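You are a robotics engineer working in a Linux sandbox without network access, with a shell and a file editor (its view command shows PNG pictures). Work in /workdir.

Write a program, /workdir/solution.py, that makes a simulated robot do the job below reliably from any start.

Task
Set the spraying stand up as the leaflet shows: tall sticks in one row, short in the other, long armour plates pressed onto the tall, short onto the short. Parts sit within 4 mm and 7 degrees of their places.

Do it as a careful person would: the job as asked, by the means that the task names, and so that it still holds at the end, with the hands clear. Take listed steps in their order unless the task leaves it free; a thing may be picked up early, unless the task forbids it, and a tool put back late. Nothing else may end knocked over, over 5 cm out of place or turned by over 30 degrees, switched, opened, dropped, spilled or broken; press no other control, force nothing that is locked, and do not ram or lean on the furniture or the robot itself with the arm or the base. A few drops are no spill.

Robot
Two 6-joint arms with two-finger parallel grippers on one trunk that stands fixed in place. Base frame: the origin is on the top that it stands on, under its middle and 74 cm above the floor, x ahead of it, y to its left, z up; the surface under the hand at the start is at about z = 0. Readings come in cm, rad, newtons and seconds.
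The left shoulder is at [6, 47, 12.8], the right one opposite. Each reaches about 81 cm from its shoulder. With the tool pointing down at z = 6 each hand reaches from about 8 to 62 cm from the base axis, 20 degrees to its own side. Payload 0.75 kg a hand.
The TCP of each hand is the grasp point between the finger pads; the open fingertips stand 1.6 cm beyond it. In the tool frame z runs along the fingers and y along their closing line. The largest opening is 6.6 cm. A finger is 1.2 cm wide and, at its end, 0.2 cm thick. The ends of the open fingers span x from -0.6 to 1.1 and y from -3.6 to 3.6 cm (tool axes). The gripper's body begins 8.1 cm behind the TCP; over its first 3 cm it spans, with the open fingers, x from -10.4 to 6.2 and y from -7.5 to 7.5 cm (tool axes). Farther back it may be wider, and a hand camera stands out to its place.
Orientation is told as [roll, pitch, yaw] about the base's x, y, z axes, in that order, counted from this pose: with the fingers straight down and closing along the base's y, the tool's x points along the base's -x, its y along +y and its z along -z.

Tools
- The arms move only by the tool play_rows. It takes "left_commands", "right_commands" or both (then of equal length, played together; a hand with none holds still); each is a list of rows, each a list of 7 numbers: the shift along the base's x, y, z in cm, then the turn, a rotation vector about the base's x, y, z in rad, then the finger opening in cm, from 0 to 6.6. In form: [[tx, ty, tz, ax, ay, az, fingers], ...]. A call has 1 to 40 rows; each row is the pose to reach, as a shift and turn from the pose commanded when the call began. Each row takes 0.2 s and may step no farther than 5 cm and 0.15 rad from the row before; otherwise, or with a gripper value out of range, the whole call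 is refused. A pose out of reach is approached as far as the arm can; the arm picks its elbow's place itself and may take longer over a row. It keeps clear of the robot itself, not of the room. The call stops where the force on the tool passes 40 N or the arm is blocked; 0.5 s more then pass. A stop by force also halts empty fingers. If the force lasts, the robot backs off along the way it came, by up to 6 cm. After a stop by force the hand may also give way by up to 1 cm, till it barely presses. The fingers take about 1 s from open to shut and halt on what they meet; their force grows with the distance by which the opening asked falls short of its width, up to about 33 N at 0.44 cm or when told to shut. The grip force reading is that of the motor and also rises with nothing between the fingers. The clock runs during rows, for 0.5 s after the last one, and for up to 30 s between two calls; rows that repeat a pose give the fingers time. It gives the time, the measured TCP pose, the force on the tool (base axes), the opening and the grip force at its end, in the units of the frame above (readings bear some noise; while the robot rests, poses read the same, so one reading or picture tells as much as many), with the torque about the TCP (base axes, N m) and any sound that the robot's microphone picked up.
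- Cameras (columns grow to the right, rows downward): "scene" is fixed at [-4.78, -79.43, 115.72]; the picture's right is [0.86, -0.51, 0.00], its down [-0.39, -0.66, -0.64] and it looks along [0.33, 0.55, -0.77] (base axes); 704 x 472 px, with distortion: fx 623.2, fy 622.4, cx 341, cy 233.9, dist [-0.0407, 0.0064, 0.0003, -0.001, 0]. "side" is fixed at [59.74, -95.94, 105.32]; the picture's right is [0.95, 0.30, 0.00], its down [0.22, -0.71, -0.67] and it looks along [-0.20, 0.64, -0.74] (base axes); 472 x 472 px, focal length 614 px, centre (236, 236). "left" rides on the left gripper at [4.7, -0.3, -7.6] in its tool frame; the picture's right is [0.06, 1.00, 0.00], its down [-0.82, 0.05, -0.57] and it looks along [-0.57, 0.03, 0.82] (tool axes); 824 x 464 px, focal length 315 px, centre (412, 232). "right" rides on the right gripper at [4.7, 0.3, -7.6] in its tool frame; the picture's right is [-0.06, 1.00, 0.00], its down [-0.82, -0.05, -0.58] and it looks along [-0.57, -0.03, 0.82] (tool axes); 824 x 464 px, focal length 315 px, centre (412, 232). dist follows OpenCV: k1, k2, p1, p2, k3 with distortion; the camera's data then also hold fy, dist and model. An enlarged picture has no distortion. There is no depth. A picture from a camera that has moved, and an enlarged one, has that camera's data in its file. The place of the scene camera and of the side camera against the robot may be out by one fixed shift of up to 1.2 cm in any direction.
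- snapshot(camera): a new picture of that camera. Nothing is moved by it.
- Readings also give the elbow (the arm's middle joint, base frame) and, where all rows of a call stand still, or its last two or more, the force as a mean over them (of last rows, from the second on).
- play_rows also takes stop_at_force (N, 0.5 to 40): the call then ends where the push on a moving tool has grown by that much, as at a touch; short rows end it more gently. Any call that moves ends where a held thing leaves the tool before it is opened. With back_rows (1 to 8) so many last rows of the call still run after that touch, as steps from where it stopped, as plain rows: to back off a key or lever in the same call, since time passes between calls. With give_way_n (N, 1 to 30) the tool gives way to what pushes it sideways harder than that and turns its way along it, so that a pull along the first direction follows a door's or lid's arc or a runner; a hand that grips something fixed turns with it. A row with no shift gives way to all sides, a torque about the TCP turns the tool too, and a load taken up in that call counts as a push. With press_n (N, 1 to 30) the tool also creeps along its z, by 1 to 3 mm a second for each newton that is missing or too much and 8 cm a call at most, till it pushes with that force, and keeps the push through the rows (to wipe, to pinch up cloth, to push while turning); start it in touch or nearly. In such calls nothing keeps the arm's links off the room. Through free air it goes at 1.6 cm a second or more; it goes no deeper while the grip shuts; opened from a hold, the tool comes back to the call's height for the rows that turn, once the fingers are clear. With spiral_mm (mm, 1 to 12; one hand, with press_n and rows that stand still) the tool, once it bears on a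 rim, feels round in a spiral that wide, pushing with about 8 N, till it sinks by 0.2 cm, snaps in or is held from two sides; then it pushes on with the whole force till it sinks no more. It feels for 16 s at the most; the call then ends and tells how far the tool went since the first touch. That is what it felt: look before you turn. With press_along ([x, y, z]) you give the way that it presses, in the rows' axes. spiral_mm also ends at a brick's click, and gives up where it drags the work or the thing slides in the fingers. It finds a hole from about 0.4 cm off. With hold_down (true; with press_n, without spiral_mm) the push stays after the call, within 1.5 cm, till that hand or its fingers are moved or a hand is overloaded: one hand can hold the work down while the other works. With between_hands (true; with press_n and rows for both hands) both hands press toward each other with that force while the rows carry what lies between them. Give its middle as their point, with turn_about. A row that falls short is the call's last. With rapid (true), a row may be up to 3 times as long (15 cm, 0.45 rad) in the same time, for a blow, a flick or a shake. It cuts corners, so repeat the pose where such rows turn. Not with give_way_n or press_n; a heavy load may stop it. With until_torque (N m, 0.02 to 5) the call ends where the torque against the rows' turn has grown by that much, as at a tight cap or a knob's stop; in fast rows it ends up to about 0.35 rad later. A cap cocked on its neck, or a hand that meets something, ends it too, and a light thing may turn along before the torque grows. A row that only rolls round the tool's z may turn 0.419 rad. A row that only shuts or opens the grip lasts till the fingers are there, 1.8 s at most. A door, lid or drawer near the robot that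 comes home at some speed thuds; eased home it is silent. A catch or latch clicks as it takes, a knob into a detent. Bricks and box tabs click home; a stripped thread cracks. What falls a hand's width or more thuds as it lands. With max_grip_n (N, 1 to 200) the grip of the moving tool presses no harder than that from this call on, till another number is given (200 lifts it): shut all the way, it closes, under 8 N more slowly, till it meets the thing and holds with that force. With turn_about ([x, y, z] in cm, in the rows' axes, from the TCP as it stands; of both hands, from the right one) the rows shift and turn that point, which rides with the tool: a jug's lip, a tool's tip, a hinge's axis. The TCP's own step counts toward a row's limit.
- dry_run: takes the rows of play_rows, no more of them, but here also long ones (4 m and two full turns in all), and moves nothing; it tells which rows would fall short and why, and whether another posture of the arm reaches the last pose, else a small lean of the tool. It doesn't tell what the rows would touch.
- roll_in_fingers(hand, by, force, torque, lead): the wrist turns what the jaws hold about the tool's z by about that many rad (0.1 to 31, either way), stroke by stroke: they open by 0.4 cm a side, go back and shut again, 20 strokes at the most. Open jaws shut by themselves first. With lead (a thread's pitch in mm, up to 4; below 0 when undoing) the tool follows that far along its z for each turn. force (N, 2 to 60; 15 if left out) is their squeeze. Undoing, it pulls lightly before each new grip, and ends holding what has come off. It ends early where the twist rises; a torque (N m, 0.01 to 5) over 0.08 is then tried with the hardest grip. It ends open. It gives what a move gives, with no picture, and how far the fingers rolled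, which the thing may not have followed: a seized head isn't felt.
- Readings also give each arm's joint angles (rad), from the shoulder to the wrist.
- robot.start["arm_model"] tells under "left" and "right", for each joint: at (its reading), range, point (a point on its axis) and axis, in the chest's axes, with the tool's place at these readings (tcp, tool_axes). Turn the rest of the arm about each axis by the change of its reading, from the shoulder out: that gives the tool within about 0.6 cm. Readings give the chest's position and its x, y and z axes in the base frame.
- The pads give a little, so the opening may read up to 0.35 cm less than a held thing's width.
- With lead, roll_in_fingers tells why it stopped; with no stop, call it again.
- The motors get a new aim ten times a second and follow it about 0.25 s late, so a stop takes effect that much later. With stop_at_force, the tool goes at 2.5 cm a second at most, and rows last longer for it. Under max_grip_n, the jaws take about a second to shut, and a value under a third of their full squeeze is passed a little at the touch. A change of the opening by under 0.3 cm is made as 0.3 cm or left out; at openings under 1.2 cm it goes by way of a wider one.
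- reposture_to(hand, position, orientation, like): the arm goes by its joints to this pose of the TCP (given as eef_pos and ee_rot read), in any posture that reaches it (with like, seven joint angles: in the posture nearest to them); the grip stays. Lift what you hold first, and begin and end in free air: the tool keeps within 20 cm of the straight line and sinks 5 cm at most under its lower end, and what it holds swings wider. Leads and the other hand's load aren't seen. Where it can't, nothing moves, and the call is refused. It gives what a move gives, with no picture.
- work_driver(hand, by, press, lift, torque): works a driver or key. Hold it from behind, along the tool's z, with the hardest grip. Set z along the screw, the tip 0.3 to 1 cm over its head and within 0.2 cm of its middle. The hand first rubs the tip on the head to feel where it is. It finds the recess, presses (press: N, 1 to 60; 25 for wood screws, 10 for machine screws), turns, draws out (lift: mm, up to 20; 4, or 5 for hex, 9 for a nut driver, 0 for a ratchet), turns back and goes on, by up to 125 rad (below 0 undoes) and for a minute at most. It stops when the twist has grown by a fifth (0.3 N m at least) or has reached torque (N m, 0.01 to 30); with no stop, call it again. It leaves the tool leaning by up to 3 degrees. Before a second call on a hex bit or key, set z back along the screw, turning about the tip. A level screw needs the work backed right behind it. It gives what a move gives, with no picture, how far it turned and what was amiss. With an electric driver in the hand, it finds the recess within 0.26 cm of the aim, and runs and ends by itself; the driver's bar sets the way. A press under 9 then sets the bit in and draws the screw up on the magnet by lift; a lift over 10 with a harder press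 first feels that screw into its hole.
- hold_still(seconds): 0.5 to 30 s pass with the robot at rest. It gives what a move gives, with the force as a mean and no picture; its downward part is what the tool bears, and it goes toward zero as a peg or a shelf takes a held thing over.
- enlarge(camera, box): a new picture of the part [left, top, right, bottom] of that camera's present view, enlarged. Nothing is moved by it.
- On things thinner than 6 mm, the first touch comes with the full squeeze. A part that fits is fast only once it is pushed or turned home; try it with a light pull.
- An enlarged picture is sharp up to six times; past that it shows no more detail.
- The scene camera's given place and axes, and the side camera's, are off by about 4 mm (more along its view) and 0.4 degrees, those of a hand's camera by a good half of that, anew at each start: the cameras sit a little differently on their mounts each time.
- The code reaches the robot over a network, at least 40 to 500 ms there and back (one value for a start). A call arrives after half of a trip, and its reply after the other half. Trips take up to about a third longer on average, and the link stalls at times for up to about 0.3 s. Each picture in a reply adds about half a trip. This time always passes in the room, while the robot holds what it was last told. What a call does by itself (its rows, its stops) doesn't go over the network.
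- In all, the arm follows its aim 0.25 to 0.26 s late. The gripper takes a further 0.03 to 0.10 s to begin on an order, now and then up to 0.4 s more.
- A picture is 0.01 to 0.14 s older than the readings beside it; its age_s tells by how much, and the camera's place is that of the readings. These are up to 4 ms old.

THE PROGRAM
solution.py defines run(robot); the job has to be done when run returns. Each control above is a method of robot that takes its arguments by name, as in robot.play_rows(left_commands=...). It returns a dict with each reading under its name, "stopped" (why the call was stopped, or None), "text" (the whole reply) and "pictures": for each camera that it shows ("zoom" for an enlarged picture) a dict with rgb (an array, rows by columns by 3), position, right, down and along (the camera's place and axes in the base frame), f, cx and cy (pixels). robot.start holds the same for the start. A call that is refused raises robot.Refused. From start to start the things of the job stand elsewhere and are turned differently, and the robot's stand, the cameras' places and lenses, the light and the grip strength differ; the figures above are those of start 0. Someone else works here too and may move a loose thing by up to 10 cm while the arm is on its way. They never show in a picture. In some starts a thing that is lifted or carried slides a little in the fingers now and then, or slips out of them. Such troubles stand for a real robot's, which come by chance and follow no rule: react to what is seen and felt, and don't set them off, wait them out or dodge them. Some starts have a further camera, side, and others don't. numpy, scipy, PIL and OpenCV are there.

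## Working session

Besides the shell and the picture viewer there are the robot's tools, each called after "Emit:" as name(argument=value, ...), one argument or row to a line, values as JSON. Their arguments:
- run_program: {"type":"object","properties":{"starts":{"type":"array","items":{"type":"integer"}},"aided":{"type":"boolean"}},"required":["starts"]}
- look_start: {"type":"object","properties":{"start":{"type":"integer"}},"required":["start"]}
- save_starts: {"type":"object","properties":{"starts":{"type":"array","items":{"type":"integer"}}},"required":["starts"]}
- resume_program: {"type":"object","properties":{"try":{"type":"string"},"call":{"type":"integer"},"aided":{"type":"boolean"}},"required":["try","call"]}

Start 0 reads:
t: 0.0
left_eef_pos: [33.21, 11.79, 22.5]
left_ee_rot: [0.014, 0.009, -0.005]
left_force: [0.3, -0.1, 1.1]
left_ft_torque: [0.02, 0.0, 0.01]
left_opening: 6.6
left_grasp_force: 0.0
left_joint angles: [0.913, 0.316, 0.0, 1.154, 0.0, 1.688, 0.908]
left_elbow: [15.11, 35.1, 39.5]
right_eef_pos: [34.92, -22.87, 24.94]
right_ee_rot: [-0.011, 0.01, 0.005]
right_force: [-0.1, -0.4, -0.1]
right_ft_torque: [-0.02, 0.03, 0.02]
right_opening: 6.6
right_grasp_force: 0.1
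right_joint angles: [0.696, 0.07, 0.0, 1.414, -0.002, 1.672, 0.689]
right_elbow: [12.2, -41.8, 42.3]
chest position: [-0.01, 0.01, 12.8]
chest axes: [[1.0, 0.0004, 0.0], [-0.0004, 1.0, 0.0], [0.0, 0.0, 1.0]]
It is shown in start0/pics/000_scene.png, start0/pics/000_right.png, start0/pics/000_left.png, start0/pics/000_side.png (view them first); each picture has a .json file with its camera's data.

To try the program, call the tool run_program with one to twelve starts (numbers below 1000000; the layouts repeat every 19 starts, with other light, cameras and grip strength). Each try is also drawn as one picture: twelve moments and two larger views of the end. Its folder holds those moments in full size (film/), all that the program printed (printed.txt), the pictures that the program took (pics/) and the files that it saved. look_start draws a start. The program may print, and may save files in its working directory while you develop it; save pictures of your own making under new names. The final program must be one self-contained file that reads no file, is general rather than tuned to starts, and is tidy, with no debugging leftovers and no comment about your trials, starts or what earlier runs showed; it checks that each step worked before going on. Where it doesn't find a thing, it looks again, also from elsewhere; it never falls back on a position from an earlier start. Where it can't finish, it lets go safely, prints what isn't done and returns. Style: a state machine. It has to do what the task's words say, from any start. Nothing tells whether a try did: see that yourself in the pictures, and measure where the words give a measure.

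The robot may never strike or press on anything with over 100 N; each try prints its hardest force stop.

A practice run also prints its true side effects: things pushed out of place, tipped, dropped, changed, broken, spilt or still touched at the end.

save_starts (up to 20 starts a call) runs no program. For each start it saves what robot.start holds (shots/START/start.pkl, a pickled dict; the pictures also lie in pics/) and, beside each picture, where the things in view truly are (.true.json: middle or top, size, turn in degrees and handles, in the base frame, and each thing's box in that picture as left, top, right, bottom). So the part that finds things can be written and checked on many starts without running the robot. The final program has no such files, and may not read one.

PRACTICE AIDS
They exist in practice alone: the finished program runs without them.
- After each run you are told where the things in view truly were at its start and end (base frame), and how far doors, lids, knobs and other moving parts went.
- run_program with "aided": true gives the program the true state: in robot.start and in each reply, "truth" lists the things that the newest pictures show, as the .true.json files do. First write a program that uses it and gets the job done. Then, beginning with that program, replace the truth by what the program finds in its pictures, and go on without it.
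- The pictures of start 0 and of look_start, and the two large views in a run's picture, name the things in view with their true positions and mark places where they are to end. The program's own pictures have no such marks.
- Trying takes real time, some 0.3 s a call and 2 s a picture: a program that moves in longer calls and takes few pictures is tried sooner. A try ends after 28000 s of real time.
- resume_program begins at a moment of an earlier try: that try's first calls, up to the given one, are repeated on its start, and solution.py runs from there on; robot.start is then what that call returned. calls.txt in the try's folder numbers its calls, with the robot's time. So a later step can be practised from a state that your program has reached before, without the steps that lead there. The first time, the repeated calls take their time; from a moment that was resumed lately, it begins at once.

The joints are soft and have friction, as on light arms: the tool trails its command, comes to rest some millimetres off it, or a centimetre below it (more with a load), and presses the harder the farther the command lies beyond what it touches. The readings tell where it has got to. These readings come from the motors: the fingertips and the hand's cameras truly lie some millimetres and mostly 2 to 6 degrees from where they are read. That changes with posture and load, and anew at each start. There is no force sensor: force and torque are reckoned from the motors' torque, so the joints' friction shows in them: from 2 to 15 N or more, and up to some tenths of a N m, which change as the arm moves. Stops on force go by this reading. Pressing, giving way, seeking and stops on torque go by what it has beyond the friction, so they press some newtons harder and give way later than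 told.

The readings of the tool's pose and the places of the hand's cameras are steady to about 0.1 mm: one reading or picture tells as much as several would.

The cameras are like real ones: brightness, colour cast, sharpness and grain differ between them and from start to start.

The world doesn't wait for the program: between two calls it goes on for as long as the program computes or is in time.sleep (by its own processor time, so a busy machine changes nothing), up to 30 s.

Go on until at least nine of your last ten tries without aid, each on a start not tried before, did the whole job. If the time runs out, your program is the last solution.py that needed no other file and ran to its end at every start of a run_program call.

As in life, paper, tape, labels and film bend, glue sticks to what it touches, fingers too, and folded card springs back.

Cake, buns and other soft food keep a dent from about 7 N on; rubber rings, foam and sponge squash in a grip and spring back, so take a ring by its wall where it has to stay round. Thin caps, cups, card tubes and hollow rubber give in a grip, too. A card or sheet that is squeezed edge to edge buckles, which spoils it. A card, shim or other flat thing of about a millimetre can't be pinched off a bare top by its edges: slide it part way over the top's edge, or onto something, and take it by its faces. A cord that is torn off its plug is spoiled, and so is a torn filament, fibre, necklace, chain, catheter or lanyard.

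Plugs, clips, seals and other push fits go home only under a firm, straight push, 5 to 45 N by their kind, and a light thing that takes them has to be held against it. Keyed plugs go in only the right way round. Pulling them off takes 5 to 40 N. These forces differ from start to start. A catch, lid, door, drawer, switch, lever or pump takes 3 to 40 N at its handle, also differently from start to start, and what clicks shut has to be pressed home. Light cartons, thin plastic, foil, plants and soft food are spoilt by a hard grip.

```bash
cd /workdir; ls -laR . | head -50; cat start0/pics/*.json; nproc; free -g
```

```text
.:
total 16
drwxr-xr-x  4 agent agent 4096 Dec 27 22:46 .
drwxr-xr-x 22 root  root  4096 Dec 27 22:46 ..
drwxr-xr-x  2 agent agent 4096 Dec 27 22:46 pics
drwxr-xr-x  3 agent agent 4096 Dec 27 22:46 start0

./pics:
total 8
drwxr-xr-x 2 agent agent 4096 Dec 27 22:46 .
drwxr-xr-x 4 agent agent 4096 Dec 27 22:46 ..

./start0:
total 12
drwxr-xr-x 3 agent agent 4096 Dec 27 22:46 .
drwxr-xr-x 4 agent agent 4096 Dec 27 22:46 ..
drwxr-xr-x 2 agent agent 4096 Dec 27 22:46 pics

./start0/pics:
total 1800
drwxr-xr-x 2 agent agent   4096 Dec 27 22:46 .
drwxr-xr-x 3 agent agent   4096 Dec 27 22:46 ..
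-rw-r--r-- 1 agent agent    195 Jan  1  1970 000_left.json
-rw-r--r-- 1 agent agent 450743 Jan  1  1970 000_left.png
-rw-r--r-- 1 agent agent    198 Jan  1  1970 000_right.json
-rw-r--r-- 1 agent agent 475527 Jan  1  1970 000_right.png
-rw-r--r-- 1 agent agent    274 Jan  1  1970 000_scene.json
-rw-r--r-- 1 agent agent 521749 Jan  1  1970 000_scene.png
-rw-r--r-- 1 agent agent    195 Jan  1  1970 000_side.json
-rw-r--r-- 1 agent agent 359481 Jan  1  1970 000_side.png
{"position": [28.57, 11.46, 30.09], "right": [-0.0562, 0.9983, 0.0133], "down": [0.8227, 0.0387, 0.5673], "along": [0.5658, 0.0429, -0.8234], "f": 314.8, "cx": 412.0, "cy": 232.0, "age_s": 0.114}{"position": [30.27, -22.55, 32.56], "right": [0.0533, 0.9985, -0.0117], "down": [0.8232, -0.0373, 0.5667], "along": [0.5654, -0.0399, -0.8239], "f": 314.8, "cx": 412.0, "cy": 232.0, "age_s": 0.104}{"position": [-4.78, -79.43, 115.72], "right": [0.8592, -0.5117, 0.0], "down": [-0.3937, -0.661, -0.6388], "along": [0.3269, 0.5489, -0.7693], "f": 623.2, "cx": 341.0, "cy": 233.9, "fy": 622.4, "dist": [-0.0407, 0.0064, 0.0003, -0.001, 0], "model": "radial", "age_s": 0.091}{"position": [59.74, -95.94, 105.32], "right": [0.9541, 0.2994, 0.0], "down": [0.2225, -0.7092, -0.669], "along": [-0.2003, 0.6383, -0.7433], "f": 614.0, "cx": 236.0, "cy": 236.0, "age_s": 0.113}2
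               total        used        free      shared  buff/cache   available
Mem:               3           0           3           0           0           3
Swap:              0           0           0
```

View /workdir/start0/pics/000_scene.png

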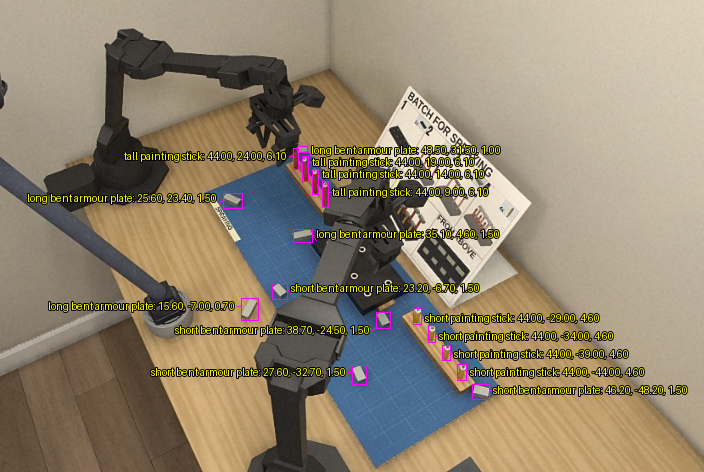

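View /workdir/start0/pics/000_right.png

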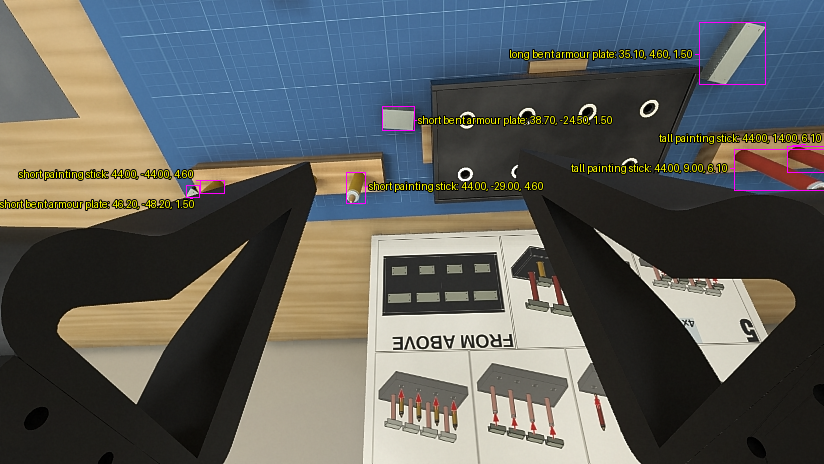

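View /workdir/start0/pics/000_left.png

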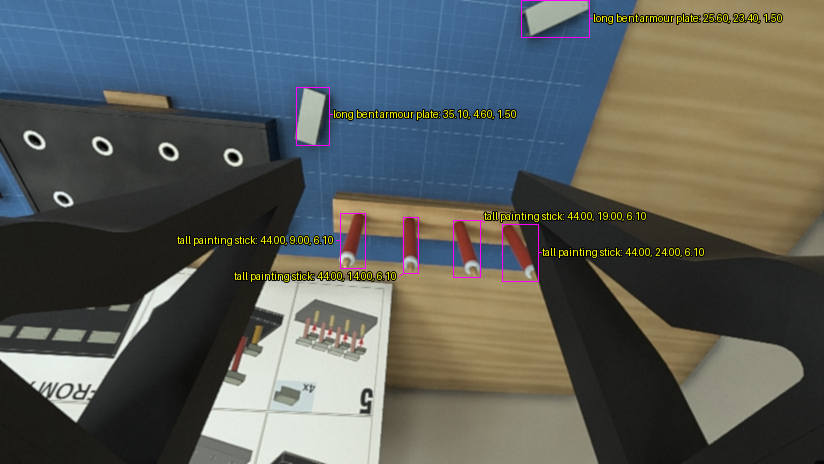

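View /workdir/start0/pics/000_side.png

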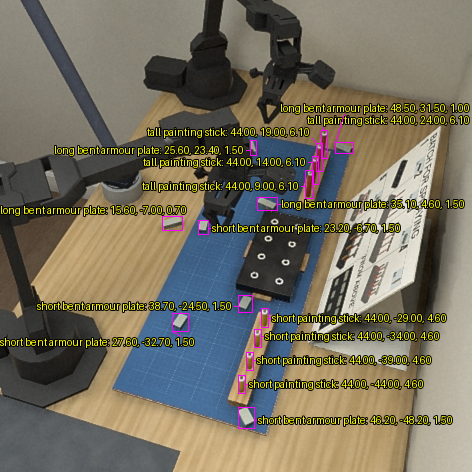

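Emit:
save_starts(
  starts=[0,1,2,3,4,5,6,7,8,9,10,11,12,13,14,15,16,17,18],
)

```text
shots/0: start.pkl, pics/000_scene.true.json, pics/000_right.true.json, pics/000_left.true.json, pics/000_side.true.json
shots/1: start.pkl, pics/000_scene.true.json, pics/000_right.true.json, pics/000_left.true.json, pics/000_side.true.json
shots/2: start.pkl, pics/000_scene.true.json, pics/000_right.true.json, pics/000_left.true.json, pics/000_side.true.json
shots/3: start.pkl, pics/000_scene.true.json, pics/000_right.true.json, pics/000_left.true.json, pics/000_side.true.json
shots/4: start.pkl, pics/000_scene.true.json, pics/000_right.true.json, pics/000_left.true.json, pics/000_side.true.json
shots/5: start.pkl, pics/000_scene.true.json, pics/000_right.true.json, pics/000_left.true.json, pics/000_side.true.json
shots/6: start.pkl, pics/000_scene.true.json, pics/000_right.true.json, pics/000_left.true.json, pics/000_side.true.json
shots/7: start.pkl, pics/000_scene.true.json, pics/000_right.true.json, pics/000_left.true.json, pics/000_side.true.json
shots/8: start.pkl, pics/000_scene.true.json, pics/000_right.true.json, pics/000_left.true.json, pics/000_side.true.json
shots/9: start.pkl, pics/000_scene.true.json, pics/000_right.true.json, pics/000_left.true.json, pics/000_side.true.json
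shots/10: start.pkl, pics/000_scene.true.json, pics/000_right.true.json, pics/000_left.true.json, pics/000_side.true.json
shots/11: start.pkl, pics/000_scene.true.json, pics/000_right.true.json, pics/000_left.true.json, pics/000_side.true.json
shots/12: start.pkl, pics/000_scene.true.json, pics/000_right.true.json, pics/000_left.true.json, pics/000_side.true.json
shots/13: start.pkl, pics/000_scene.true.json, pics/000_right.true.json, pics/000_left.true.json, pics/000_side.true.json
shots/14: start.pkl, pics/000_scene.true.json, pics/000_right.true.json, pics/000_left.true.json, pics/000_side.true.json
shots/15: start.pkl, pics/000_scene.true.json, pics/000_right.true.json, pics/000_left.true.json, pics/000_side.true.json
shots/16: start.pkl, pics/000_scene.true.json, pics/000_right.true.json, pics/000_left.true.json, pics/000_side.true.json
shots/17: start.pkl, pics/000_scene.true.json, pics/000_right.true.json, pics/000_left.true.json, pics/000_side.true.json
shots/18: start.pkl, pics/000_scene.true.json, pics/000_right.true.json, pics/000_left.true.json, pics/000_side.true.json
```

```bash
cd /workdir; ls -la shots/0 shots/0/pics; cat shots/0/pics/000_scene.true.json; python3 -c "
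import pickle
d=pickle.load(open('shots/0/start.pkl','rb'))
for k,v in d.items():
    if k=='pictures':
        for c,p in v.items(): print(c,{a:(b.shape if hasattr(b,'shape') else b) for a,b in p.items()})
    else: print(k,repr(v))
"; python3 --version; python3 -c "import cv2,scipy,numpy;print(cv2.__version__,scipy.__version__,numpy.__version__)"; pip list 2>/dev/null
```

```text
shots/0:
total 3884
drwxr-xr-x  3 agent agent    4096 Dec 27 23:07 .
drwxr-xr-x 21 agent agent    4096 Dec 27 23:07 ..
drwxr-xr-x  2 agent agent    4096 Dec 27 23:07 pics
-rw-r--r--  1 agent agent 3964312 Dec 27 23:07 start.pkl

shots/0/pics:
total 1828
drwxr-xr-x 2 agent agent   4096 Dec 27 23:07 .
drwxr-xr-x 3 agent agent   4096 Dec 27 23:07 ..
-rw-r--r-- 1 agent agent    195 Jan  1  1970 000_left.json
-rw-r--r-- 1 agent agent 463674 Jan  1  1970 000_left.png
-rw-r--r-- 1 agent agent   2445 Jan  1  1970 000_left.true.json
-rw-r--r-- 1 agent agent    198 Jan  1  1970 000_right.json
-rw-r--r-- 1 agent agent 486016 Jan  1  1970 000_right.png
-rw-r--r-- 1 agent agent   2476 Jan  1  1970 000_right.true.json
-rw-r--r-- 1 agent agent    274 Jan  1  1970 000_scene.json
-rw-r--r-- 1 agent agent 526015 Jan  1  1970 000_scene.png
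-rw-r--r-- 1 agent agent   2739 Jan  1  1970 000_scene.true.json
-rw-r--r-- 1 agent agent    195 Jan  1  1970 000_side.json
-rw-r--r-- 1 agent agent 347007 Jan  1  1970 000_side.png
-rw-r--r-- 1 agent agent   2739 Jan  1  1970 000_side.true.json
{"time_s": 0.0, "things": [{"name": "tall painting stick", "centre": [44.0, 9.0, 6.1], "size": [1.2, 1.2, 9.9], "yaw": -90.0, "tilt": 0, "foot_top_z": [1.1, 11.0], "box": [322, 181, 328, 207]}, {"name": "tall painting stick", "centre": [44.0, 14.0, 6.1], "size": [1.2, 1.2, 9.9], "yaw": -90.0, "tilt": 0, "foot_top_z": [1.1, 11.0], "box": [312, 169, 318, 194]}, {"name": "tall painting stick", "centre": [44.0, 19.0, 6.1], "size": [1.2, 1.2, 9.9], "yaw": -90.0, "tilt": 0, "foot_top_z": [1.1, 11.0], "box": [302, 156, 308, 181]}, {"name": "tall painting stick", "centre": [44.0, 24.0, 6.1], "size": [1.2, 1.2, 9.9], "yaw": -90.0, "tilt": 0, "foot_top_z": [1.1, 11.0], "box": [293, 148, 298, 169]}, {"name": "short painting stick", "centre": [44.0, -29.0, 4.6], "size": [1.2, 1.2, 6.9], "yaw": -90.0, "tilt": 0, "foot_top_z": [1.1, 8.0], "box": [413, 308, 421, 324]}, {"name": "short painting stick", "centre": [44.0, -34.0, 4.6], "size": [1.2, 1.2, 6.9], "yaw": -90.0, "tilt": 0, "foot_top_z": [1.1, 8.0], "box": [428, 325, 435, 342]}, {"name": "short painting stick", "centre": [44.0, -39.0, 4.6], "size": [1.2, 1.2, 6.9], "yaw": -90.0, "tilt": 0, "foot_top_z": [1.1, 8.0], "box": [442, 345, 450, 360]}, {"name": "short painting stick", "centre": [44.0, -44.0, 4.6], "size": [1.2, 1.2, 6.9], "yaw": -90.0, "tilt": 0, "foot_top_z": [1.1, 8.0], "box": [457, 364, 466, 380]}, {"name": "long bent armour plate", "centre": [35.1, 4.6, 1.5], "size": [4.4, 1.8, 1.3], "yaw": -14.0, "tilt": 0, "foot_top_z": [0.8, 2.1], "box": [293, 229, 312, 242]}, {"name": "long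 bent armour plate", "centre": [48.5, 31.5, 1.0], "size": [4.4, 1.8, 1.3], "yaw": -19.0, "tilt": 30, "foot_top_z": [0.0, 2.0], "box": [297, 146, 307, 152]}, {"name": "long bent armour plate", "centre": [15.6, -7.0, 0.7], "size": [4.4, 1.8, 1.3], "yaw": -141.0, "tilt": 0, "foot_top_z": [0.0, 1.3], "box": [241, 298, 258, 320]}, {"name": "long bent armour plate", "centre": [25.6, 23.4, 1.5], "size": [4.4, 1.8, 1.3], "yaw": 119.0, "tilt": 0, "foot_top_z": [0.8, 2.1], "box": [223, 193, 242, 208]}, {"name": "short bent armour plate", "centre": [38.7, -24.5, 1.5], "size": [3.0, 1.8, 1.3], "yaw": 83.0, "tilt": 0, "foot_top_z": [0.8, 2.1], "box": [376, 312, 390, 328]}, {"name": "short bent armour plate", "centre": [46.2, -48.2, 1.5], "size": [3.0, 1.8, 1.3], "yaw": 133.0, "tilt": 0, "foot_top_z": [0.8, 2.1], "box": [472, 384, 489, 399]}, {"name": "short bent armour plate", "centre": [23.2, -6.7, 1.5], "size": [3.0, 1.8, 1.3], "yaw": 99.0, "tilt": 0, "foot_top_z": [0.8, 2.1], "box": [272, 283, 287, 299]}, {"name": "short bent armour plate", "centre": [27.6, -32.7, 1.5], "size": [3.0, 1.8, 1.3], "yaw": 81.0, "tilt": 0, "foot_top_z": [0.8, 2.1], "box": [352, 365, 366, 384]}]}stopped None
text 't: 0.0\nleft_eef_pos: [33.21, 11.79, 22.5]\nleft_ee_rot: [0.014, 0.009, -0.005]\nleft_force: [0.3, -0.1, 1.1]\nleft_ft_torque: [0.02, 0.0, 0.01]\nleft_opening: 6.6\nleft_grasp_force: 0.0\nleft_joint angles: [0.913, 0.316, 0.0, 1.154, 0.0, 1.688, 0.908]\nleft_elbow: [15.11, 35.1, 39.5]\nright_eef_pos: [34.92, -22.87, 24.94]\nright_ee_rot: [-0.011, 0.01, 0.005]\nright_force: [-0.1, -0.4, -0.1]\nright_ft_torque: [-0.02, 0.03, 0.02]\nright_opening: 6.6\nright_grasp_force: 0.1\nright_joint angles: [0.696, 0.07, 0.0, 1.414, -0.002, 1.672, 0.689]\nright_elbow: [12.2, -41.8, 42.3]\nchest position: [-0.01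, 0.01, 12.8]\nchest axes: [[1.0, 0.0004, 0.0], [-0.0004, 1.0, 0.0], [0.0, 0.0, 1.0]]'
t 0.0
left_eef_pos [33.21, 11.79, 22.5]
left_ee_rot [0.014, 0.009, -0.005]
left_force [0.3, -0.1, 1.1]
left_ft_torque [0.02, 0.0, 0.01]
left_opening 6.6
left_grasp_force 0.0
left_joint angles [0.913, 0.316, 0.0, 1.154, 0.0, 1.688, 0.908]
left_elbow [15.11, 35.1, 39.5]
right_eef_pos [34.92, -22.87, 24.94]
right_ee_rot [-0.011, 0.01, 0.005]
right_force [-0.1, -0.4, -0.1]
right_ft_torque [-0.02, 0.03, 0.02]
right_opening 6.6
right_grasp_force 0.1
right_joint angles [0.696, 0.07, 0.0, 1.414, -0.002, 1.672, 0.689]
right_elbow [12.2, -41.8, 42.3]
chest position [-0.01, 0.01, 12.8]
chest axes [[1.0, 0.0004, 0.0], [-0.0004, 1.0, 0.0], [0.0, 0.0, 1.0]]
scene {'position': (3,), 'right': (3,), 'down': (3,), 'along': (3,), 'f': 623.2, 'cx': 341.0, 'cy': 233.9, 'fy': 622.4, 'dist': (5,), 'model': 'radial', 'age_s': 0.091, 'rgb': (472, 704, 3)}
right {'position': (3,), 'right': (3,), 'down': (3,), 'along': (3,), 'f': 314.8, 'cx': 412.0, 'cy': 232.0, 'age_s': 0.104, 'rgb': (464, 824, 3)}
left {'position': (3,), 'right': (3,), 'down': (3,), 'along': (3,), 'f': 314.8, 'cx': 412.0, 'cy': 232.0, 'age_s': 0.114, 'rgb': (464, 824, 3)}
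side {'position': (3,), 'right': (3,), 'down': (3,), 'along': (3,), 'f': 614.0, 'cx': 236.0, 'cy': 236.0, 'age_s': 0.113, 'rgb': (472, 472, 3)}
arm_model {'left': {'at': [0.91316, 0.31643, 0.00017, 1.15384, -0.00017, 1.68826, 0.90757], 'range': [[-3.05433, 3.05433], [-1.81514, 1.22173], [0.0, 0.0], [0.03491, 3.10669], [-3.05433, 3.05433], [-1.8326, 2.19911], [-3.05433, 3.05433]], 'point': [[6.0, 47.0, -4.8], [6.0, 47.0, 0.0], [6.0, 47.0, 0.0], [15.16, 35.13, 26.66], [27.33, 19.38, 28.67], [33.41, 11.51, 29.68], [33.3, 11.65, 19.2]], 'axis': [[0.0, 0.0, -1.0], [0.7915, 0.6112, 0.0], [0.0, 0.0, 0.0], [0.7915, 0.6112, 0.0], [-0.6081, 0.7875, -0.1005], [0.7915, 0.6112, 0.0001], [0.0102, -0.0133, 0.9999]], 'slides': [False, False, False, False, False, False, False], 'tcp': [33.21, 11.77, 9.7], 'tool_axes': [[-0.9999, 0.0049, 0.0094], [0.005, 0.9999, 0.0133], [-0.0094, 0.0133, -0.9999]]}, 'right': {'at': [0.69604, 0.07034, 0.0, 1.41389, -0.00122, 1.6722, 0.68993], 'range': [[-3.05433, 3.05433], [-1.81514, 1.22173], [0.0, 0.0], [0.03491, 3.10669], [-3.05433, 3.05433], [-1.8326, 2.19911], [-3.05433, 3.05433]], 'point': [[6.0, -47.0, -4.8], [6.0, -47.0, 0.0], [6.0, -47.0, 0.0], [12.18, -41.84, 29.51], [27.47, -29.07, 31.24], [35.11, -22.68, 32.11], [35.0, -22.79, 21.63]], 'axis': [[0.0, 0.0, 1.0], [-0.6412, 0.7674, 0.0], [0.0, 0.0, 0.0], [-0.6412, 0.7674, 0.0], [0.7645, 0.6388, 0.0865], [-0.6411, 0.7675, -0.0012], [-0.0106, -0.0104, -0.9999]], 'slides': [False, False, False, False, False, False, False], 'tcp': [34.91, -22.89, 12.13], 'tool_axes': [[-0.9999, -0.0051, 0.0099], [-0.0052, 0.9999, -0.0103], [-0.0098, -0.0104, -0.9999]]}}
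Python 3.13.15
4.12.0 1.16.1 2.3.5
```

```bash
cd /workdir; mkdir -p dev v; cat > dev/a1.py <<'E'
import pickle,json,glob,cv2,numpy as np
ims=[]
for s in range(19):
    d=pickle.load(open(f'shots/{s}/start.pkl','rb'))
    T={}
    for f in glob.glob(f'shots/{s}/pics/*.true.json'):
        for t in json.load(open(f))['things']:
            T[(t['name'],tuple(t['centre']))]=t
    print('start',s,list(d['pictures']),d['left_eef_pos'],d['right_eef_pos'],d['chest position'],d['arm_model']['left']['point'][1],d['arm_model']['right']['point'][1], d['pictures']['scene']['position'], d['pictures']['scene']['rgb'].shape, d['pictures']['scene']['f'],d['pictures']['left']['rgb'].shape, d['pictures']['left']['f'])
    for k in sorted(T):
        t=T[k]; print('   ',t['name'],t['centre'],t['size'],t['yaw'],t['tilt'],t['foot_top_z'])
E
python3 dev/a1.py > v/a1.txt; head -120 v/a1.txt; grep start v/a1.txt
```

```text
start 0 ['scene', 'right', 'left', 'side'] [33.21, 11.79, 22.5] [34.92, -22.87, 24.94] [-0.01, 0.01, 12.8] [6.0, 47.0, 0.0] [6.0, -47.0, 0.0] [ -4.78 -79.43 115.72] (472, 704, 3) 623.2 (464, 824, 3) 314.8
    long bent armour plate [15.6, -7.0, 0.7] [4.4, 1.8, 1.3] -141.0 0 [0.0, 1.3]
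    long bent armour plate [25.6, 23.4, 1.5] [4.4, 1.8, 1.3] 119.0 0 [0.8, 2.1]
    long bent armour plate [35.1, 4.6, 1.5] [4.4, 1.8, 1.3] -14.0 0 [0.8, 2.1]
    long bent armour plate [48.5, 31.5, 1.0] [4.4, 1.8, 1.3] -19.0 30 [0.0, 2.0]
    short bent armour plate [23.2, -6.7, 1.5] [3.0, 1.8, 1.3] 99.0 0 [0.8, 2.1]
    short bent armour plate [27.6, -32.7, 1.5] [3.0, 1.8, 1.3] 81.0 0 [0.8, 2.1]
    short bent armour plate [38.7, -24.5, 1.5] [3.0, 1.8, 1.3] 83.0 0 [0.8, 2.1]
    short bent armour plate [46.2, -48.2, 1.5] [3.0, 1.8, 1.3] 133.0 0 [0.8, 2.1]
    short painting stick [44.0, -44.0, 4.6] [1.2, 1.2, 6.9] -90.0 0 [1.1, 8.0]
    short painting stick [44.0, -39.0, 4.6] [1.2, 1.2, 6.9] -90.0 0 [1.1, 8.0]
    short painting stick [44.0, -34.0, 4.6] [1.2, 1.2, 6.9] -90.0 0 [1.1, 8.0]
    short painting stick [44.0, -29.0, 4.6] [1.2, 1.2, 6.9] -90.0 0 [1.1, 8.0]
    tall painting stick [44.0, 9.0, 6.1] [1.2, 1.2, 9.9] -90.0 0 [1.1, 11.0]
    tall painting stick [44.0, 14.0, 6.1] [1.2, 1.2, 9.9] -90.0 0 [1.1, 11.0]
    tall painting stick [44.0, 19.0, 6.1] [1.2, 1.2, 9.9] -90.0 0 [1.1, 11.0]
    tall painting stick [44.0, 24.0, 6.1] [1.2, 1.2, 9.9] -90.0 0 [1.1, 11.0]
start 1 ['scene', 'right', 'left', 'side'] [34.58, 6.7, 24.51] [31.23, -16.4, 22.6] [0.01, -0.0, 12.8] [6.0, 47.0, 0.0] [6.0, -47.0, 0.0] [ 61.81 -59.32  79.2 ] (472, 704, 3) 465.9 (464, 824, 3) 314.8
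    long bent armour plate [19.0, -15.4, 1.1] [4.4, 1.8, 1.3] -20.0 12 [0.0, 2.3]
    long bent armour plate [29.9, 9.1, 1.5] [4.4, 1.8, 1.3] 1.0 0 [0.8, 2.1]
    long bent armour plate [36.6, 22.6, 1.5] [4.4, 1.8, 1.3] -140.0 0 [0.8, 2.1]
    long bent armour plate [39.4, 10.6, 1.5] [4.4, 1.8, 1.3] -24.0 0 [0.8, 2.1]
    short bent armour plate [23.0, -36.0, 1.5] [3.0, 1.8, 1.3] 29.0 0 [0.8, 2.1]
    short bent armour plate [23.4, -22.9, 1.5] [3.0, 1.8, 1.3] -75.0 0 [0.8, 2.1]
    short bent armour plate [30.9, -42.6, 1.5] [3.0, 1.8, 1.3] -150.0 0 [0.8, 2.1]
    short bent armour plate [40.9, -22.0, 1.5] [3.0, 1.8, 1.3] 89.0 0 [0.8, 2.1]
    short painting stick [44.0, -39.0, 4.6] [1.2, 1.2, 6.9] -90.0 0 [1.1, 8.0]
    short painting stick [44.0, -34.0, 4.6] [1.2, 1.2, 6.9] -90.0 0 [1.1, 8.0]
    short painting stick [44.0, -29.0, 4.6] [1.2, 1.2, 6.9] -90.0 0 [1.1, 8.0]
    short painting stick [44.0, -24.0, 4.6] [1.2, 1.2, 6.9] -90.0 0 [1.1, 8.0]
    tall painting stick [44.0, 14.0, 6.1] [1.2, 1.2, 9.9] -90.0 0 [1.1, 11.0]
    tall painting stick [44.0, 19.0, 6.1] [1.2, 1.2, 9.9] -90.0 0 [1.1, 11.0]
    tall painting stick [44.0, 24.0, 6.1] [1.2, 1.2, 9.9] -90.0 0 [1.1, 11.0]
    tall painting stick [44.0, 29.0, 6.1] [1.2, 1.2, 9.9] -90.0 0 [1.1, 11.0]
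start 2 ['scene', 'right', 'left', 'side'] [32.47, 13.9, 27.45] [32.43, -14.01, 27.05] [0.0, 0.01, 12.8] [6.0, 47.0, 0.0] [6.0, -47.0, 0.0] [  24.01 -109.2   150.31] (472, 704, 3) 623.2 (464, 824, 3) 314.8
    long bent armour plate [21.2, 9.3, 1.5] [4.4, 1.8, 1.3] 76.0 0 [0.8, 2.1]
    long bent armour plate [25.2, 26.9, 1.5] [4.4, 1.8, 1.3] -85.0 0 [0.8, 2.1]
    long bent armour plate [31.5, 5.7, 1.5] [4.4, 1.8, 1.3] -90.0 0 [0.8, 2.1]
    long bent armour plate [42.5, 36.6, 1.0] [4.4, 1.8, 1.3] 13.0 26 [0.0, 2.0]
    short bent armour plate [17.2, -32.3, 0.7] [3.0, 1.8, 1.3] -89.0 0 [0.0, 1.3]
    short bent armour plate [24.2, -7.6, 1.5] [3.0, 1.8, 1.3] -27.0 0 [0.8, 2.1]
    short bent armour plate [46.3, -19.3, 1.5] [3.0, 1.8, 1.3] -40.0 0 [0.8, 2.1]
    short bent armour plate [51.9, -45.4, 0.7] [3.0, 1.8, 1.3] 114.0 0 [0.0, 1.3]
    short painting stick [44.0, -39.0, 4.6] [1.2, 1.2, 6.9] -90.0 0 [1.1, 8.0]
    short painting stick [44.0, -34.0, 4.6] [1.2, 1.2, 6.9] -90.0 0 [1.1, 8.0]
    short painting stick [44.0, -29.0, 4.6] [1.2, 1.2, 6.9] -90.0 0 [1.1, 8.0]
    short painting stick [44.0, -24.0, 4.6] [1.2, 1.2, 6.9] -90.0 0 [1.1, 8.0]
    tall painting stick [44.0, 14.0, 6.1] [1.2, 1.2, 9.9] -90.0 0 [1.1, 11.0]
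    tall painting stick [44.0, 19.0, 6.1] [1.2, 1.2, 9.9] -90.0 0 [1.1, 11.0]
    tall painting stick [44.0, 24.0, 6.1] [1.2, 1.2, 9.9] -90.0 0 [1.1, 11.0]
    tall painting stick [44.0, 29.0, 6.1] [1.2, 1.2, 9.9] -90.0 0 [1.1, 11.0]
start 3 ['scene', 'right', 'left', 'side'] [32.36, 14.07, 26.65] [33.83, -10.1, 22.46] [-0.01, -0.01, 12.8] [6.0, 47.0, 0.0] [6.0, -47.0, 0.0] [-16.12 -56.08  66.99] (472, 704, 3) 549.7 (464, 824, 3) 314.8
    long bent armour plate [22.7, 22.3, 1.5] [4.4, 1.8, 1.3] 138.0 0 [0.8, 2.1]
    long bent armour plate [27.0, 1.4, 1.5] [4.4, 1.8, 1.3] 35.0 0 [0.8, 2.1]
    long bent armour plate [31.6, 37.7, 1.5] [4.4, 1.8, 1.3] 63.0 0 [0.8, 2.1]
    long bent armour plate [48.3, 16.0, 1.5] [4.4, 1.8, 1.3] 71.0 0 [0.8, 2.1]
    short bent armour plate [24.0, -25.1, 1.5] [3.0, 1.8, 1.3] -17.0 0 [0.8, 2.1]
    short bent armour plate [26.1, 8.8, 1.5] [3.0, 1.8, 1.3] 76.0 0 [0.8, 2.1]
    short bent armour plate [44.5, -14.8, 1.5] [3.0, 1.8, 1.3] -143.0 0 [0.8, 2.1]
    short bent armour plate [51.5, -30.3, 1.0] [3.0, 1.8, 1.3] -89.0 29 [0.0, 2.0]
    short painting stick [44.0, -34.0, 4.6] [1.2, 1.2, 6.9] -90.0 0 [1.1, 8.0]
    short painting stick [44.0, -29.0, 4.6] [1.2, 1.2, 6.9] -90.0 0 [1.1, 8.0]
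    short painting stick [44.0, -24.0, 4.6] [1.2, 1.2, 6.9] -90.0 0 [1.1, 8.0]
    short painting stick [44.0, -19.0, 4.6] [1.2, 1.2, 6.9] -90.0 0 [1.1, 8.0]
    tall painting stick [44.0, 19.0, 6.1] [1.2, 1.2, 9.9] -90.0 0 [1.1, 11.0]
    tall painting stick [44.0, 24.0, 6.1] [1.2, 1.2, 9.9] -90.0 0 [1.1, 11.0]
    tall painting stick [44.0, 29.0, 6.1] [1.2, 1.2, 9.9] -90.0 0 [1.1, 11.0]
    tall painting stick [44.0, 34.0, 6.1] [1.2, 1.2, 9.9] -90.0 0 [1.1, 11.0]
start 4 ['scene', 'right', 'left', 'side'] [31.91, 14.98, 22.58] [33.56, -10.83, 22.58] [-0.0, -0.01, 12.81] [6.0, 47.0, 0.0] [6.0, -47.0, 0.0] [ 53.03 -50.95  91.55] (472, 704, 3) 424.8 (464, 824, 3) 314.8
    long bent armour plate [23.6, 12.1, 1.5] [4.4, 1.8, 1.3] -68.0 0 [0.8, 2.1]
    long bent armour plate [25.0, 31.0, 1.5] [4.4, 1.8, 1.3] -83.0 0 [0.8, 2.1]
    long bent armour plate [48.5, 29.0, 1.5] [4.4, 1.8, 1.3] -104.0 0 [0.8, 2.1]
    long bent armour plate [48.8, 10.3, 1.5] [4.4, 1.8, 1.3] 17.0 0 [0.8, 2.1]
    short bent armour plate [20.7, -29.8, 1.5] [3.0, 1.8, 1.3] -22.0 0 [0.8, 2.1]
    short bent armour plate [21.2, -11.2, 1.5] [3.0, 1.8, 1.3] 87.0 0 [0.8, 2.1]
    short bent armour plate [32.4, 0.0, 1.5] [3.0, 1.8, 1.3] -25.0 0 [0.8, 2.1]
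    short bent armour plate [48.1, -40.4, 1.5] [3.0, 1.8, 1.3] -4.0 0 [0.8, 2.1]
    short painting stick [44.0, -39.0, 4.6] [1.2, 1.2, 6.9] -90.0 0 [1.1, 8.0]
    short painting stick [44.0, -34.0, 4.6] [1.2, 1.2, 6.9] -90.0 0 [1.1, 8.0]
    short painting stick [44.0, -29.0, 4.6] [1.2, 1.2, 6.9] -90.0 0 [1.1, 8.0]
    short painting stick [44.0, -24.0, 4.6] [1.2, 1.2, 6.9] -90.0 0 [1.1, 8.0]
    tall painting stick [44.0, 14.0, 6.1] [1.2, 1.2, 9.9] -90.0 0 [1.1, 11.0]
    tall painting stick [44.0, 19.0, 6.1] [1.2, 1.2, 9.9] -90.0 0 [1.1, 11.0]
    tall painting stick [44.0, 24.0, 6.1] [1.2, 1.2, 9.9] -90.0 0 [1.1, 11.0]
    tall painting stick [44.0, 29.0, 6.1] [1.2, 1.2, 9.9] -90.0 0 [1.1, 11.0]
start 5 ['scene', 'right', 'left', 'side'] [32.58, 13.51, 26.38] [27.9, -7.45, 26.44] [0.0, -0.0, 12.78] [6.0, 47.0, 0.0] [6.0, -47.0, 0.0] [ 53.15 -57.42  85.1 ] (472, 704, 3) 421.5 (464, 824, 3) 314.8
    long bent armour plate [21.8, 37.2, 1.5] [4.4, 1.8, 1.3] 17.0 0 [0.8, 2.1]
    long bent armour plate [24.9, 0.0, 1.5] [4.4, 1.8, 1.3] -59.0 0 [0.8, 2.1]
    long bent armour plate [47.0, 17.8, 0.9] [4.4, 1.8, 1.3] 73.0 90 [0.0, 1.8]
    long bent armour plate [47.1, 38.3, 0.9] [4.4, 1.8, 1.3] 110.0 90 [0.0, 1.8]
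    short bent armour plate [18.0, 5.7, 1.5] [3.0, 1.8, 1.3] -161.0 0 [0.8, 2.1]
    short bent armour plate [21.7, -29.6, 1.5] [3.0, 1.8, 1.3] -146.0 0 [0.8, 2.1]
    short bent armour plate [26.9, -16.5, 1.5] [3.0, 1.8, 1.3] -110.0 0 [0.8, 2.1]
    short bent armour plate [43.9, -39.0, 1.5] [3.0, 1.8, 1.3] 174.0 0 [0.8, 2.1]
    short painting stick [39.0, -34.0, 4.6] [1.2, 1.2, 6.9] -90.0 0 [1.1, 8.0]
    short painting stick [39.0, -29.0, 4.6] [1.2, 1.2, 6.9] -90.0 0 [1.1, 8.0]
    short painting stick [39.0, -24.0, 4.6] [1.2, 1.2, 6.9] -90.0 0 [1.1, 8.0]
    short painting stick [39.0, -19.0, 4.6] [1.2, 1.2, 6.9] -90.0 0 [1.1, 8.0]
    tall painting stick [39.0, 19.0, 6.1] [1.2, 1.2, 9.9] -90.0 0 [1.1, 11.0]
    tall painting stick [39.0, 24.0, 6.1] [1.2, 1.2, 9.9] -90.0 0 [1.1, 11.0]
    tall painting stick [39.0, 29.0, 6.1] [1.2, 1.2, 9.9] -90.0 0 [1.1, 11.0]
    tall painting stick [39.0, 34.0, 6.1] [1.2, 1.2, 9.9] -90.0 0 [1.1, 11.0]
start 6 ['scene', 'right', 'left', 'side'] [30.15, 18.33, 26.89] [33.39, -11.4, 22.49] [-0.02, -0.0, 12.8] [6.0, 47.0, 0.0] [6.0, -47.0, 0.0] [-29.88 -89.96  77.9 ] (472, 704, 3) 623.2 (464, 824, 3) 314.8
    long bent armour plate [16.7, 16.4, 1.5] [4.4, 1.8, 1.3] -46.0 0 [0.8, 2.1]
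    long bent armour plate [22.6, 7.8, 1.5] [4.4, 1.8, 1.3] -118.0 0 [0.8, 2.1]
    long bent armour plate [26.3, -9.1, 1.5] [4.4, 1.8, 1.3] 150.0 0 [0.8, 2.1]
    long bent armour plate [26.6, 39.2, 1.5] [4.4, 1.8, 1.3] -12.0 0 [0.8, 2.1]
    short bent armour plate [14.2, -23.9, 0.7] [3.0, 1.8, 1.3] 74.0 0 [0.0, 1.3]
    short bent armour plate [23.0, -20.1, 1.5] [3.0, 1.8, 1.3] -138.0 0 [0.8, 2.1]
    short bent armour plate [26.3, -34.2, 1.5] [3.0, 1.8, 1.3] 84.0 0 [0.8, 2.1]
    short bent armour plate [26.5, -1.2, 1.5] [3.0, 1.8, 1.3] 69.0 0 [0.8, 2.1]
    short painting stick [39.0, -34.0, 4.6] [1.2, 1.2, 6.9] -90.0 0 [1.1, 8.0]
    short painting stick [39.0, -29.0, 4.6] [1.2, 1.2, 6.9] -90.0 0 [1.1, 8.0]
    short painting stick [39.0, -24.0, 4.6] [1.2, 1.2, 6.9] -90.0 0 [1.1, 8.0]
    short painting stick [39.0, -19.0, 4.6] [1.2, 1.2, 6.9] -90.0 0 [1.1, 8.0]
    tall painting stick [39.0, 19.0, 6.1] [1.2, 1.2, 9.9] -90.0 0 [1.1, 11.0]
    tall painting stick [39.0, 24.0, 6.1] [1.2, 1.2, 9.9] -90.0 0 [1.1, 11.0]
    tall painting stick [39.0, 29.0, 6.1] [1.2, 1.2, 9.9] -90.0 0 [1.1, 11.0]
    tall painting stick [39.0, 34.0, 6.1] [1.2, 1.2, 9.9] -90.0 0 [1.1, 11.0]
start 7 ['scene', 'right', 'left', 'side'] [30.38, 17.95, 27.81] [32.49, -13.74, 22.58] [-0.01, 0.01, 12.8] [6.0, 47.0, 0.0] [6.0, -47.0, 0.0] [ 57.94 -75.44  62.29] (472, 704, 3) 450.2 (464, 824, 3) 314.8
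start 0 ['scene', 'right', 'left', 'side'] [33.21, 11.79, 22.5] [34.92, -22.87, 24.94] [-0.01, 0.01, 12.8] [6.0, 47.0, 0.0] [6.0, -47.0, 0.0] [ -4.78 -79.43 115.72] (472, 704, 3) 623.2 (464, 824, 3) 314.8
start 1 ['scene', 'right', 'left', 'side'] [34.58, 6.7, 24.51] [31.23, -16.4, 22.6] [0.01, -0.0, 12.8] [6.0, 47.0, 0.0] [6.0, -47.0, 0.0] [ 61.81 -59.32  79.2 ] (472, 704, 3) 465.9 (464, 824, 3) 314.8
start 2 ['scene', 'right', 'left', 'side'] [32.47, 13.9, 27.45] [32.43, -14.01, 27.05] [0.0, 0.01, 12.8] [6.0, 47.0, 0.0] [6.0, -47.0, 0.0] [  24.01 -109.2   150.31] (472, 704, 3) 623.2 (464, 824, 3) 314.8
start 3 ['scene', 'right', 'left', 'side'] [32.36, 14.07, 26.65] [33.83, -10.1, 22.46] [-0.01, -0.01, 12.8] [6.0, 47.0, 0.0] [6.0, -47.0, 0.0] [-16.12 -56.08  66.99] (472, 704, 3) 549.7 (464, 824, 3) 314.8
start 4 ['scene', 'right', 'left', 'side'] [31.91, 14.98, 22.58] [33.56, -10.83, 22.58] [-0.0, -0.01, 12.81] [6.0, 47.0, 0.0] [6.0, -47.0, 0.0] [ 53.03 -50.95  91.55] (472, 704, 3) 424.8 (464, 824, 3) 314.8
start 5 ['scene', 'right', 'left', 'side'] [32.58, 13.51, 26.38] [27.9, -7.45, 26.44] [0.0, -0.0, 12.78] [6.0, 47.0, 0.0] [6.0, -47.0, 0.0] [ 53.15 -57.42  85.1 ] (472, 704, 3) 421.5 (464, 824, 3) 314.8
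start 6 ['scene', 'right', 'left', 'side'] [30.15, 18.33, 26.89] [33.39, -11.4, 22.49] [-0.02, -0.0, 12.8] [6.0, 47.0, 0.0] [6.0, -47.0, 0.0] [-29.88 -89.96  77.9 ] (472, 704, 3) 623.2 (464, 824, 3) 314.8
start 7 ['scene', 'right', 'left', 'side'] [30.38, 17.95, 27.81] [32.49, -13.74, 22.58] [-0.01, 0.01, 12.8] [6.0, 47.0, 0.0] [6.0, -47.0, 0.0] [ 57.94 -75.44  62.29] (472, 704, 3) 450.2 (464, 824, 3) 314.8
start 8 ['scene', 'right', 'left', 'side'] [32.74, 13.13, 25.72] [33.78, -10.09, 22.52] [-0.0, -0.0, 12.8] [6.0, 47.0, 0.0] [6.0, -47.0, 0.0] [-30.98 -78.95  90.22] (472, 704, 3) 623.2 (464, 824, 3) 314.8
start 9 ['scene', 'right', 'left', 'side'] [32.11, 14.6, 25.61] [27.57, -8.51, 26.96] [0.01, 0.0, 12.8] [6.0, 47.0, 0.0] [6.0, -47.0, 0.0] [  20.11 -110.11   84.42] (472, 704, 3) 623.2 (464, 824, 3) 314.8
start 10 ['scene', 'right', 'left', 'side'] [32.63, 13.34, 22.58] [31.67, -15.59, 22.54] [0.01, 0.01, 12.79] [6.0, 47.0, 0.0] [6.0, -47.0, 0.0] [ 40.87 -52.74  89.01] (472, 704, 3) 437.8 (464, 824, 3) 314.8
start 11 ['scene', 'right', 'left', 'side'] [36.69, 19.86, 22.59] [32.33, -14.11, 22.59] [0.02, 0.01, 12.79] [6.0, 47.0, 0.0] [6.0, -47.0, 0.0] [-8.22  0.8  64.52] (472, 704, 3) 388.7 (464, 824, 3) 314.8
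start 12 ['scene', 'right', 'left', 'side'] [31.99, 14.79, 22.58] [33.25, -11.79, 22.55] [-0.01, 0.01, 12.8] [6.0, 47.0, 0.0] [6.0, -47.0, 0.0] [ 37.57 -59.85  82.67] (472, 704, 3) 455.6 (464, 824, 3) 314.8
start 13 ['scene', 'right', 'left', 'side'] [32.71, 13.12, 22.55] [32.69, -13.17, 22.53] [0.01, 0.01, 12.79] [6.0, 47.0, 0.0] [6.0, -47.0, 0.0] [  0.22 -52.4   87.2 ] (472, 704, 3) 467.0 (464, 824, 3) 314.8
start 14 ['scene', 'right', 'left', 'side'] [29.36, 19.75, 29.58] [33.58, -10.58, 22.48] [0.01, 0.01, 12.8] [6.0, 47.0, 0.0] [6.0, -47.0, 0.0] [  38.98 -108.61   77.61] (472, 704, 3) 623.2 (464, 824, 3) 314.8
start 15 ['scene', 'right', 'left', 'side'] [32.44, 13.77, 22.57] [32.57, -13.56, 25.72] [-0.01, 0.03, 12.8] [6.0, 47.0, 0.0] [6.0, -47.0, 0.0] [ 52.96 -97.83  88.86] (472, 704, 3) 623.2 (464, 824, 3) 314.8
start 16 ['scene', 'right', 'left', 'side'] [32.75, 13.09, 22.59] [30.28, -18.15, 26.56] [0.01, 0.02, 12.81] [6.0, 47.0, 0.0] [6.0, -47.0, 0.0] [ 49.3  -80.61  67.2 ] (472, 704, 3) 448.2 (464, 824, 3) 314.8
start 17 ['scene', 'right', 'left', 'side'] [34.44, 7.72, 22.49] [30.38, -17.77, 25.1] [-0.01, 0.0, 12.8] [6.0, 47.0, 0.0] [6.0, -47.0, 0.0] [ 48.85 -65.85  82.19] (472, 704, 3) 426.5 (464, 824, 3) 314.8
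start 18 ['scene', 'right', 'left', 'side'] [30.37, 18.02, 29.61] [34.56, -7.35, 22.44] [-0.01, 0.01, 12.81] [6.0, 47.0, 0.0] [6.0, -47.0, 0.0] [-31.64 -71.64 143.79] (472, 704, 3) 623.2 (464, 824, 3) 314.8
```

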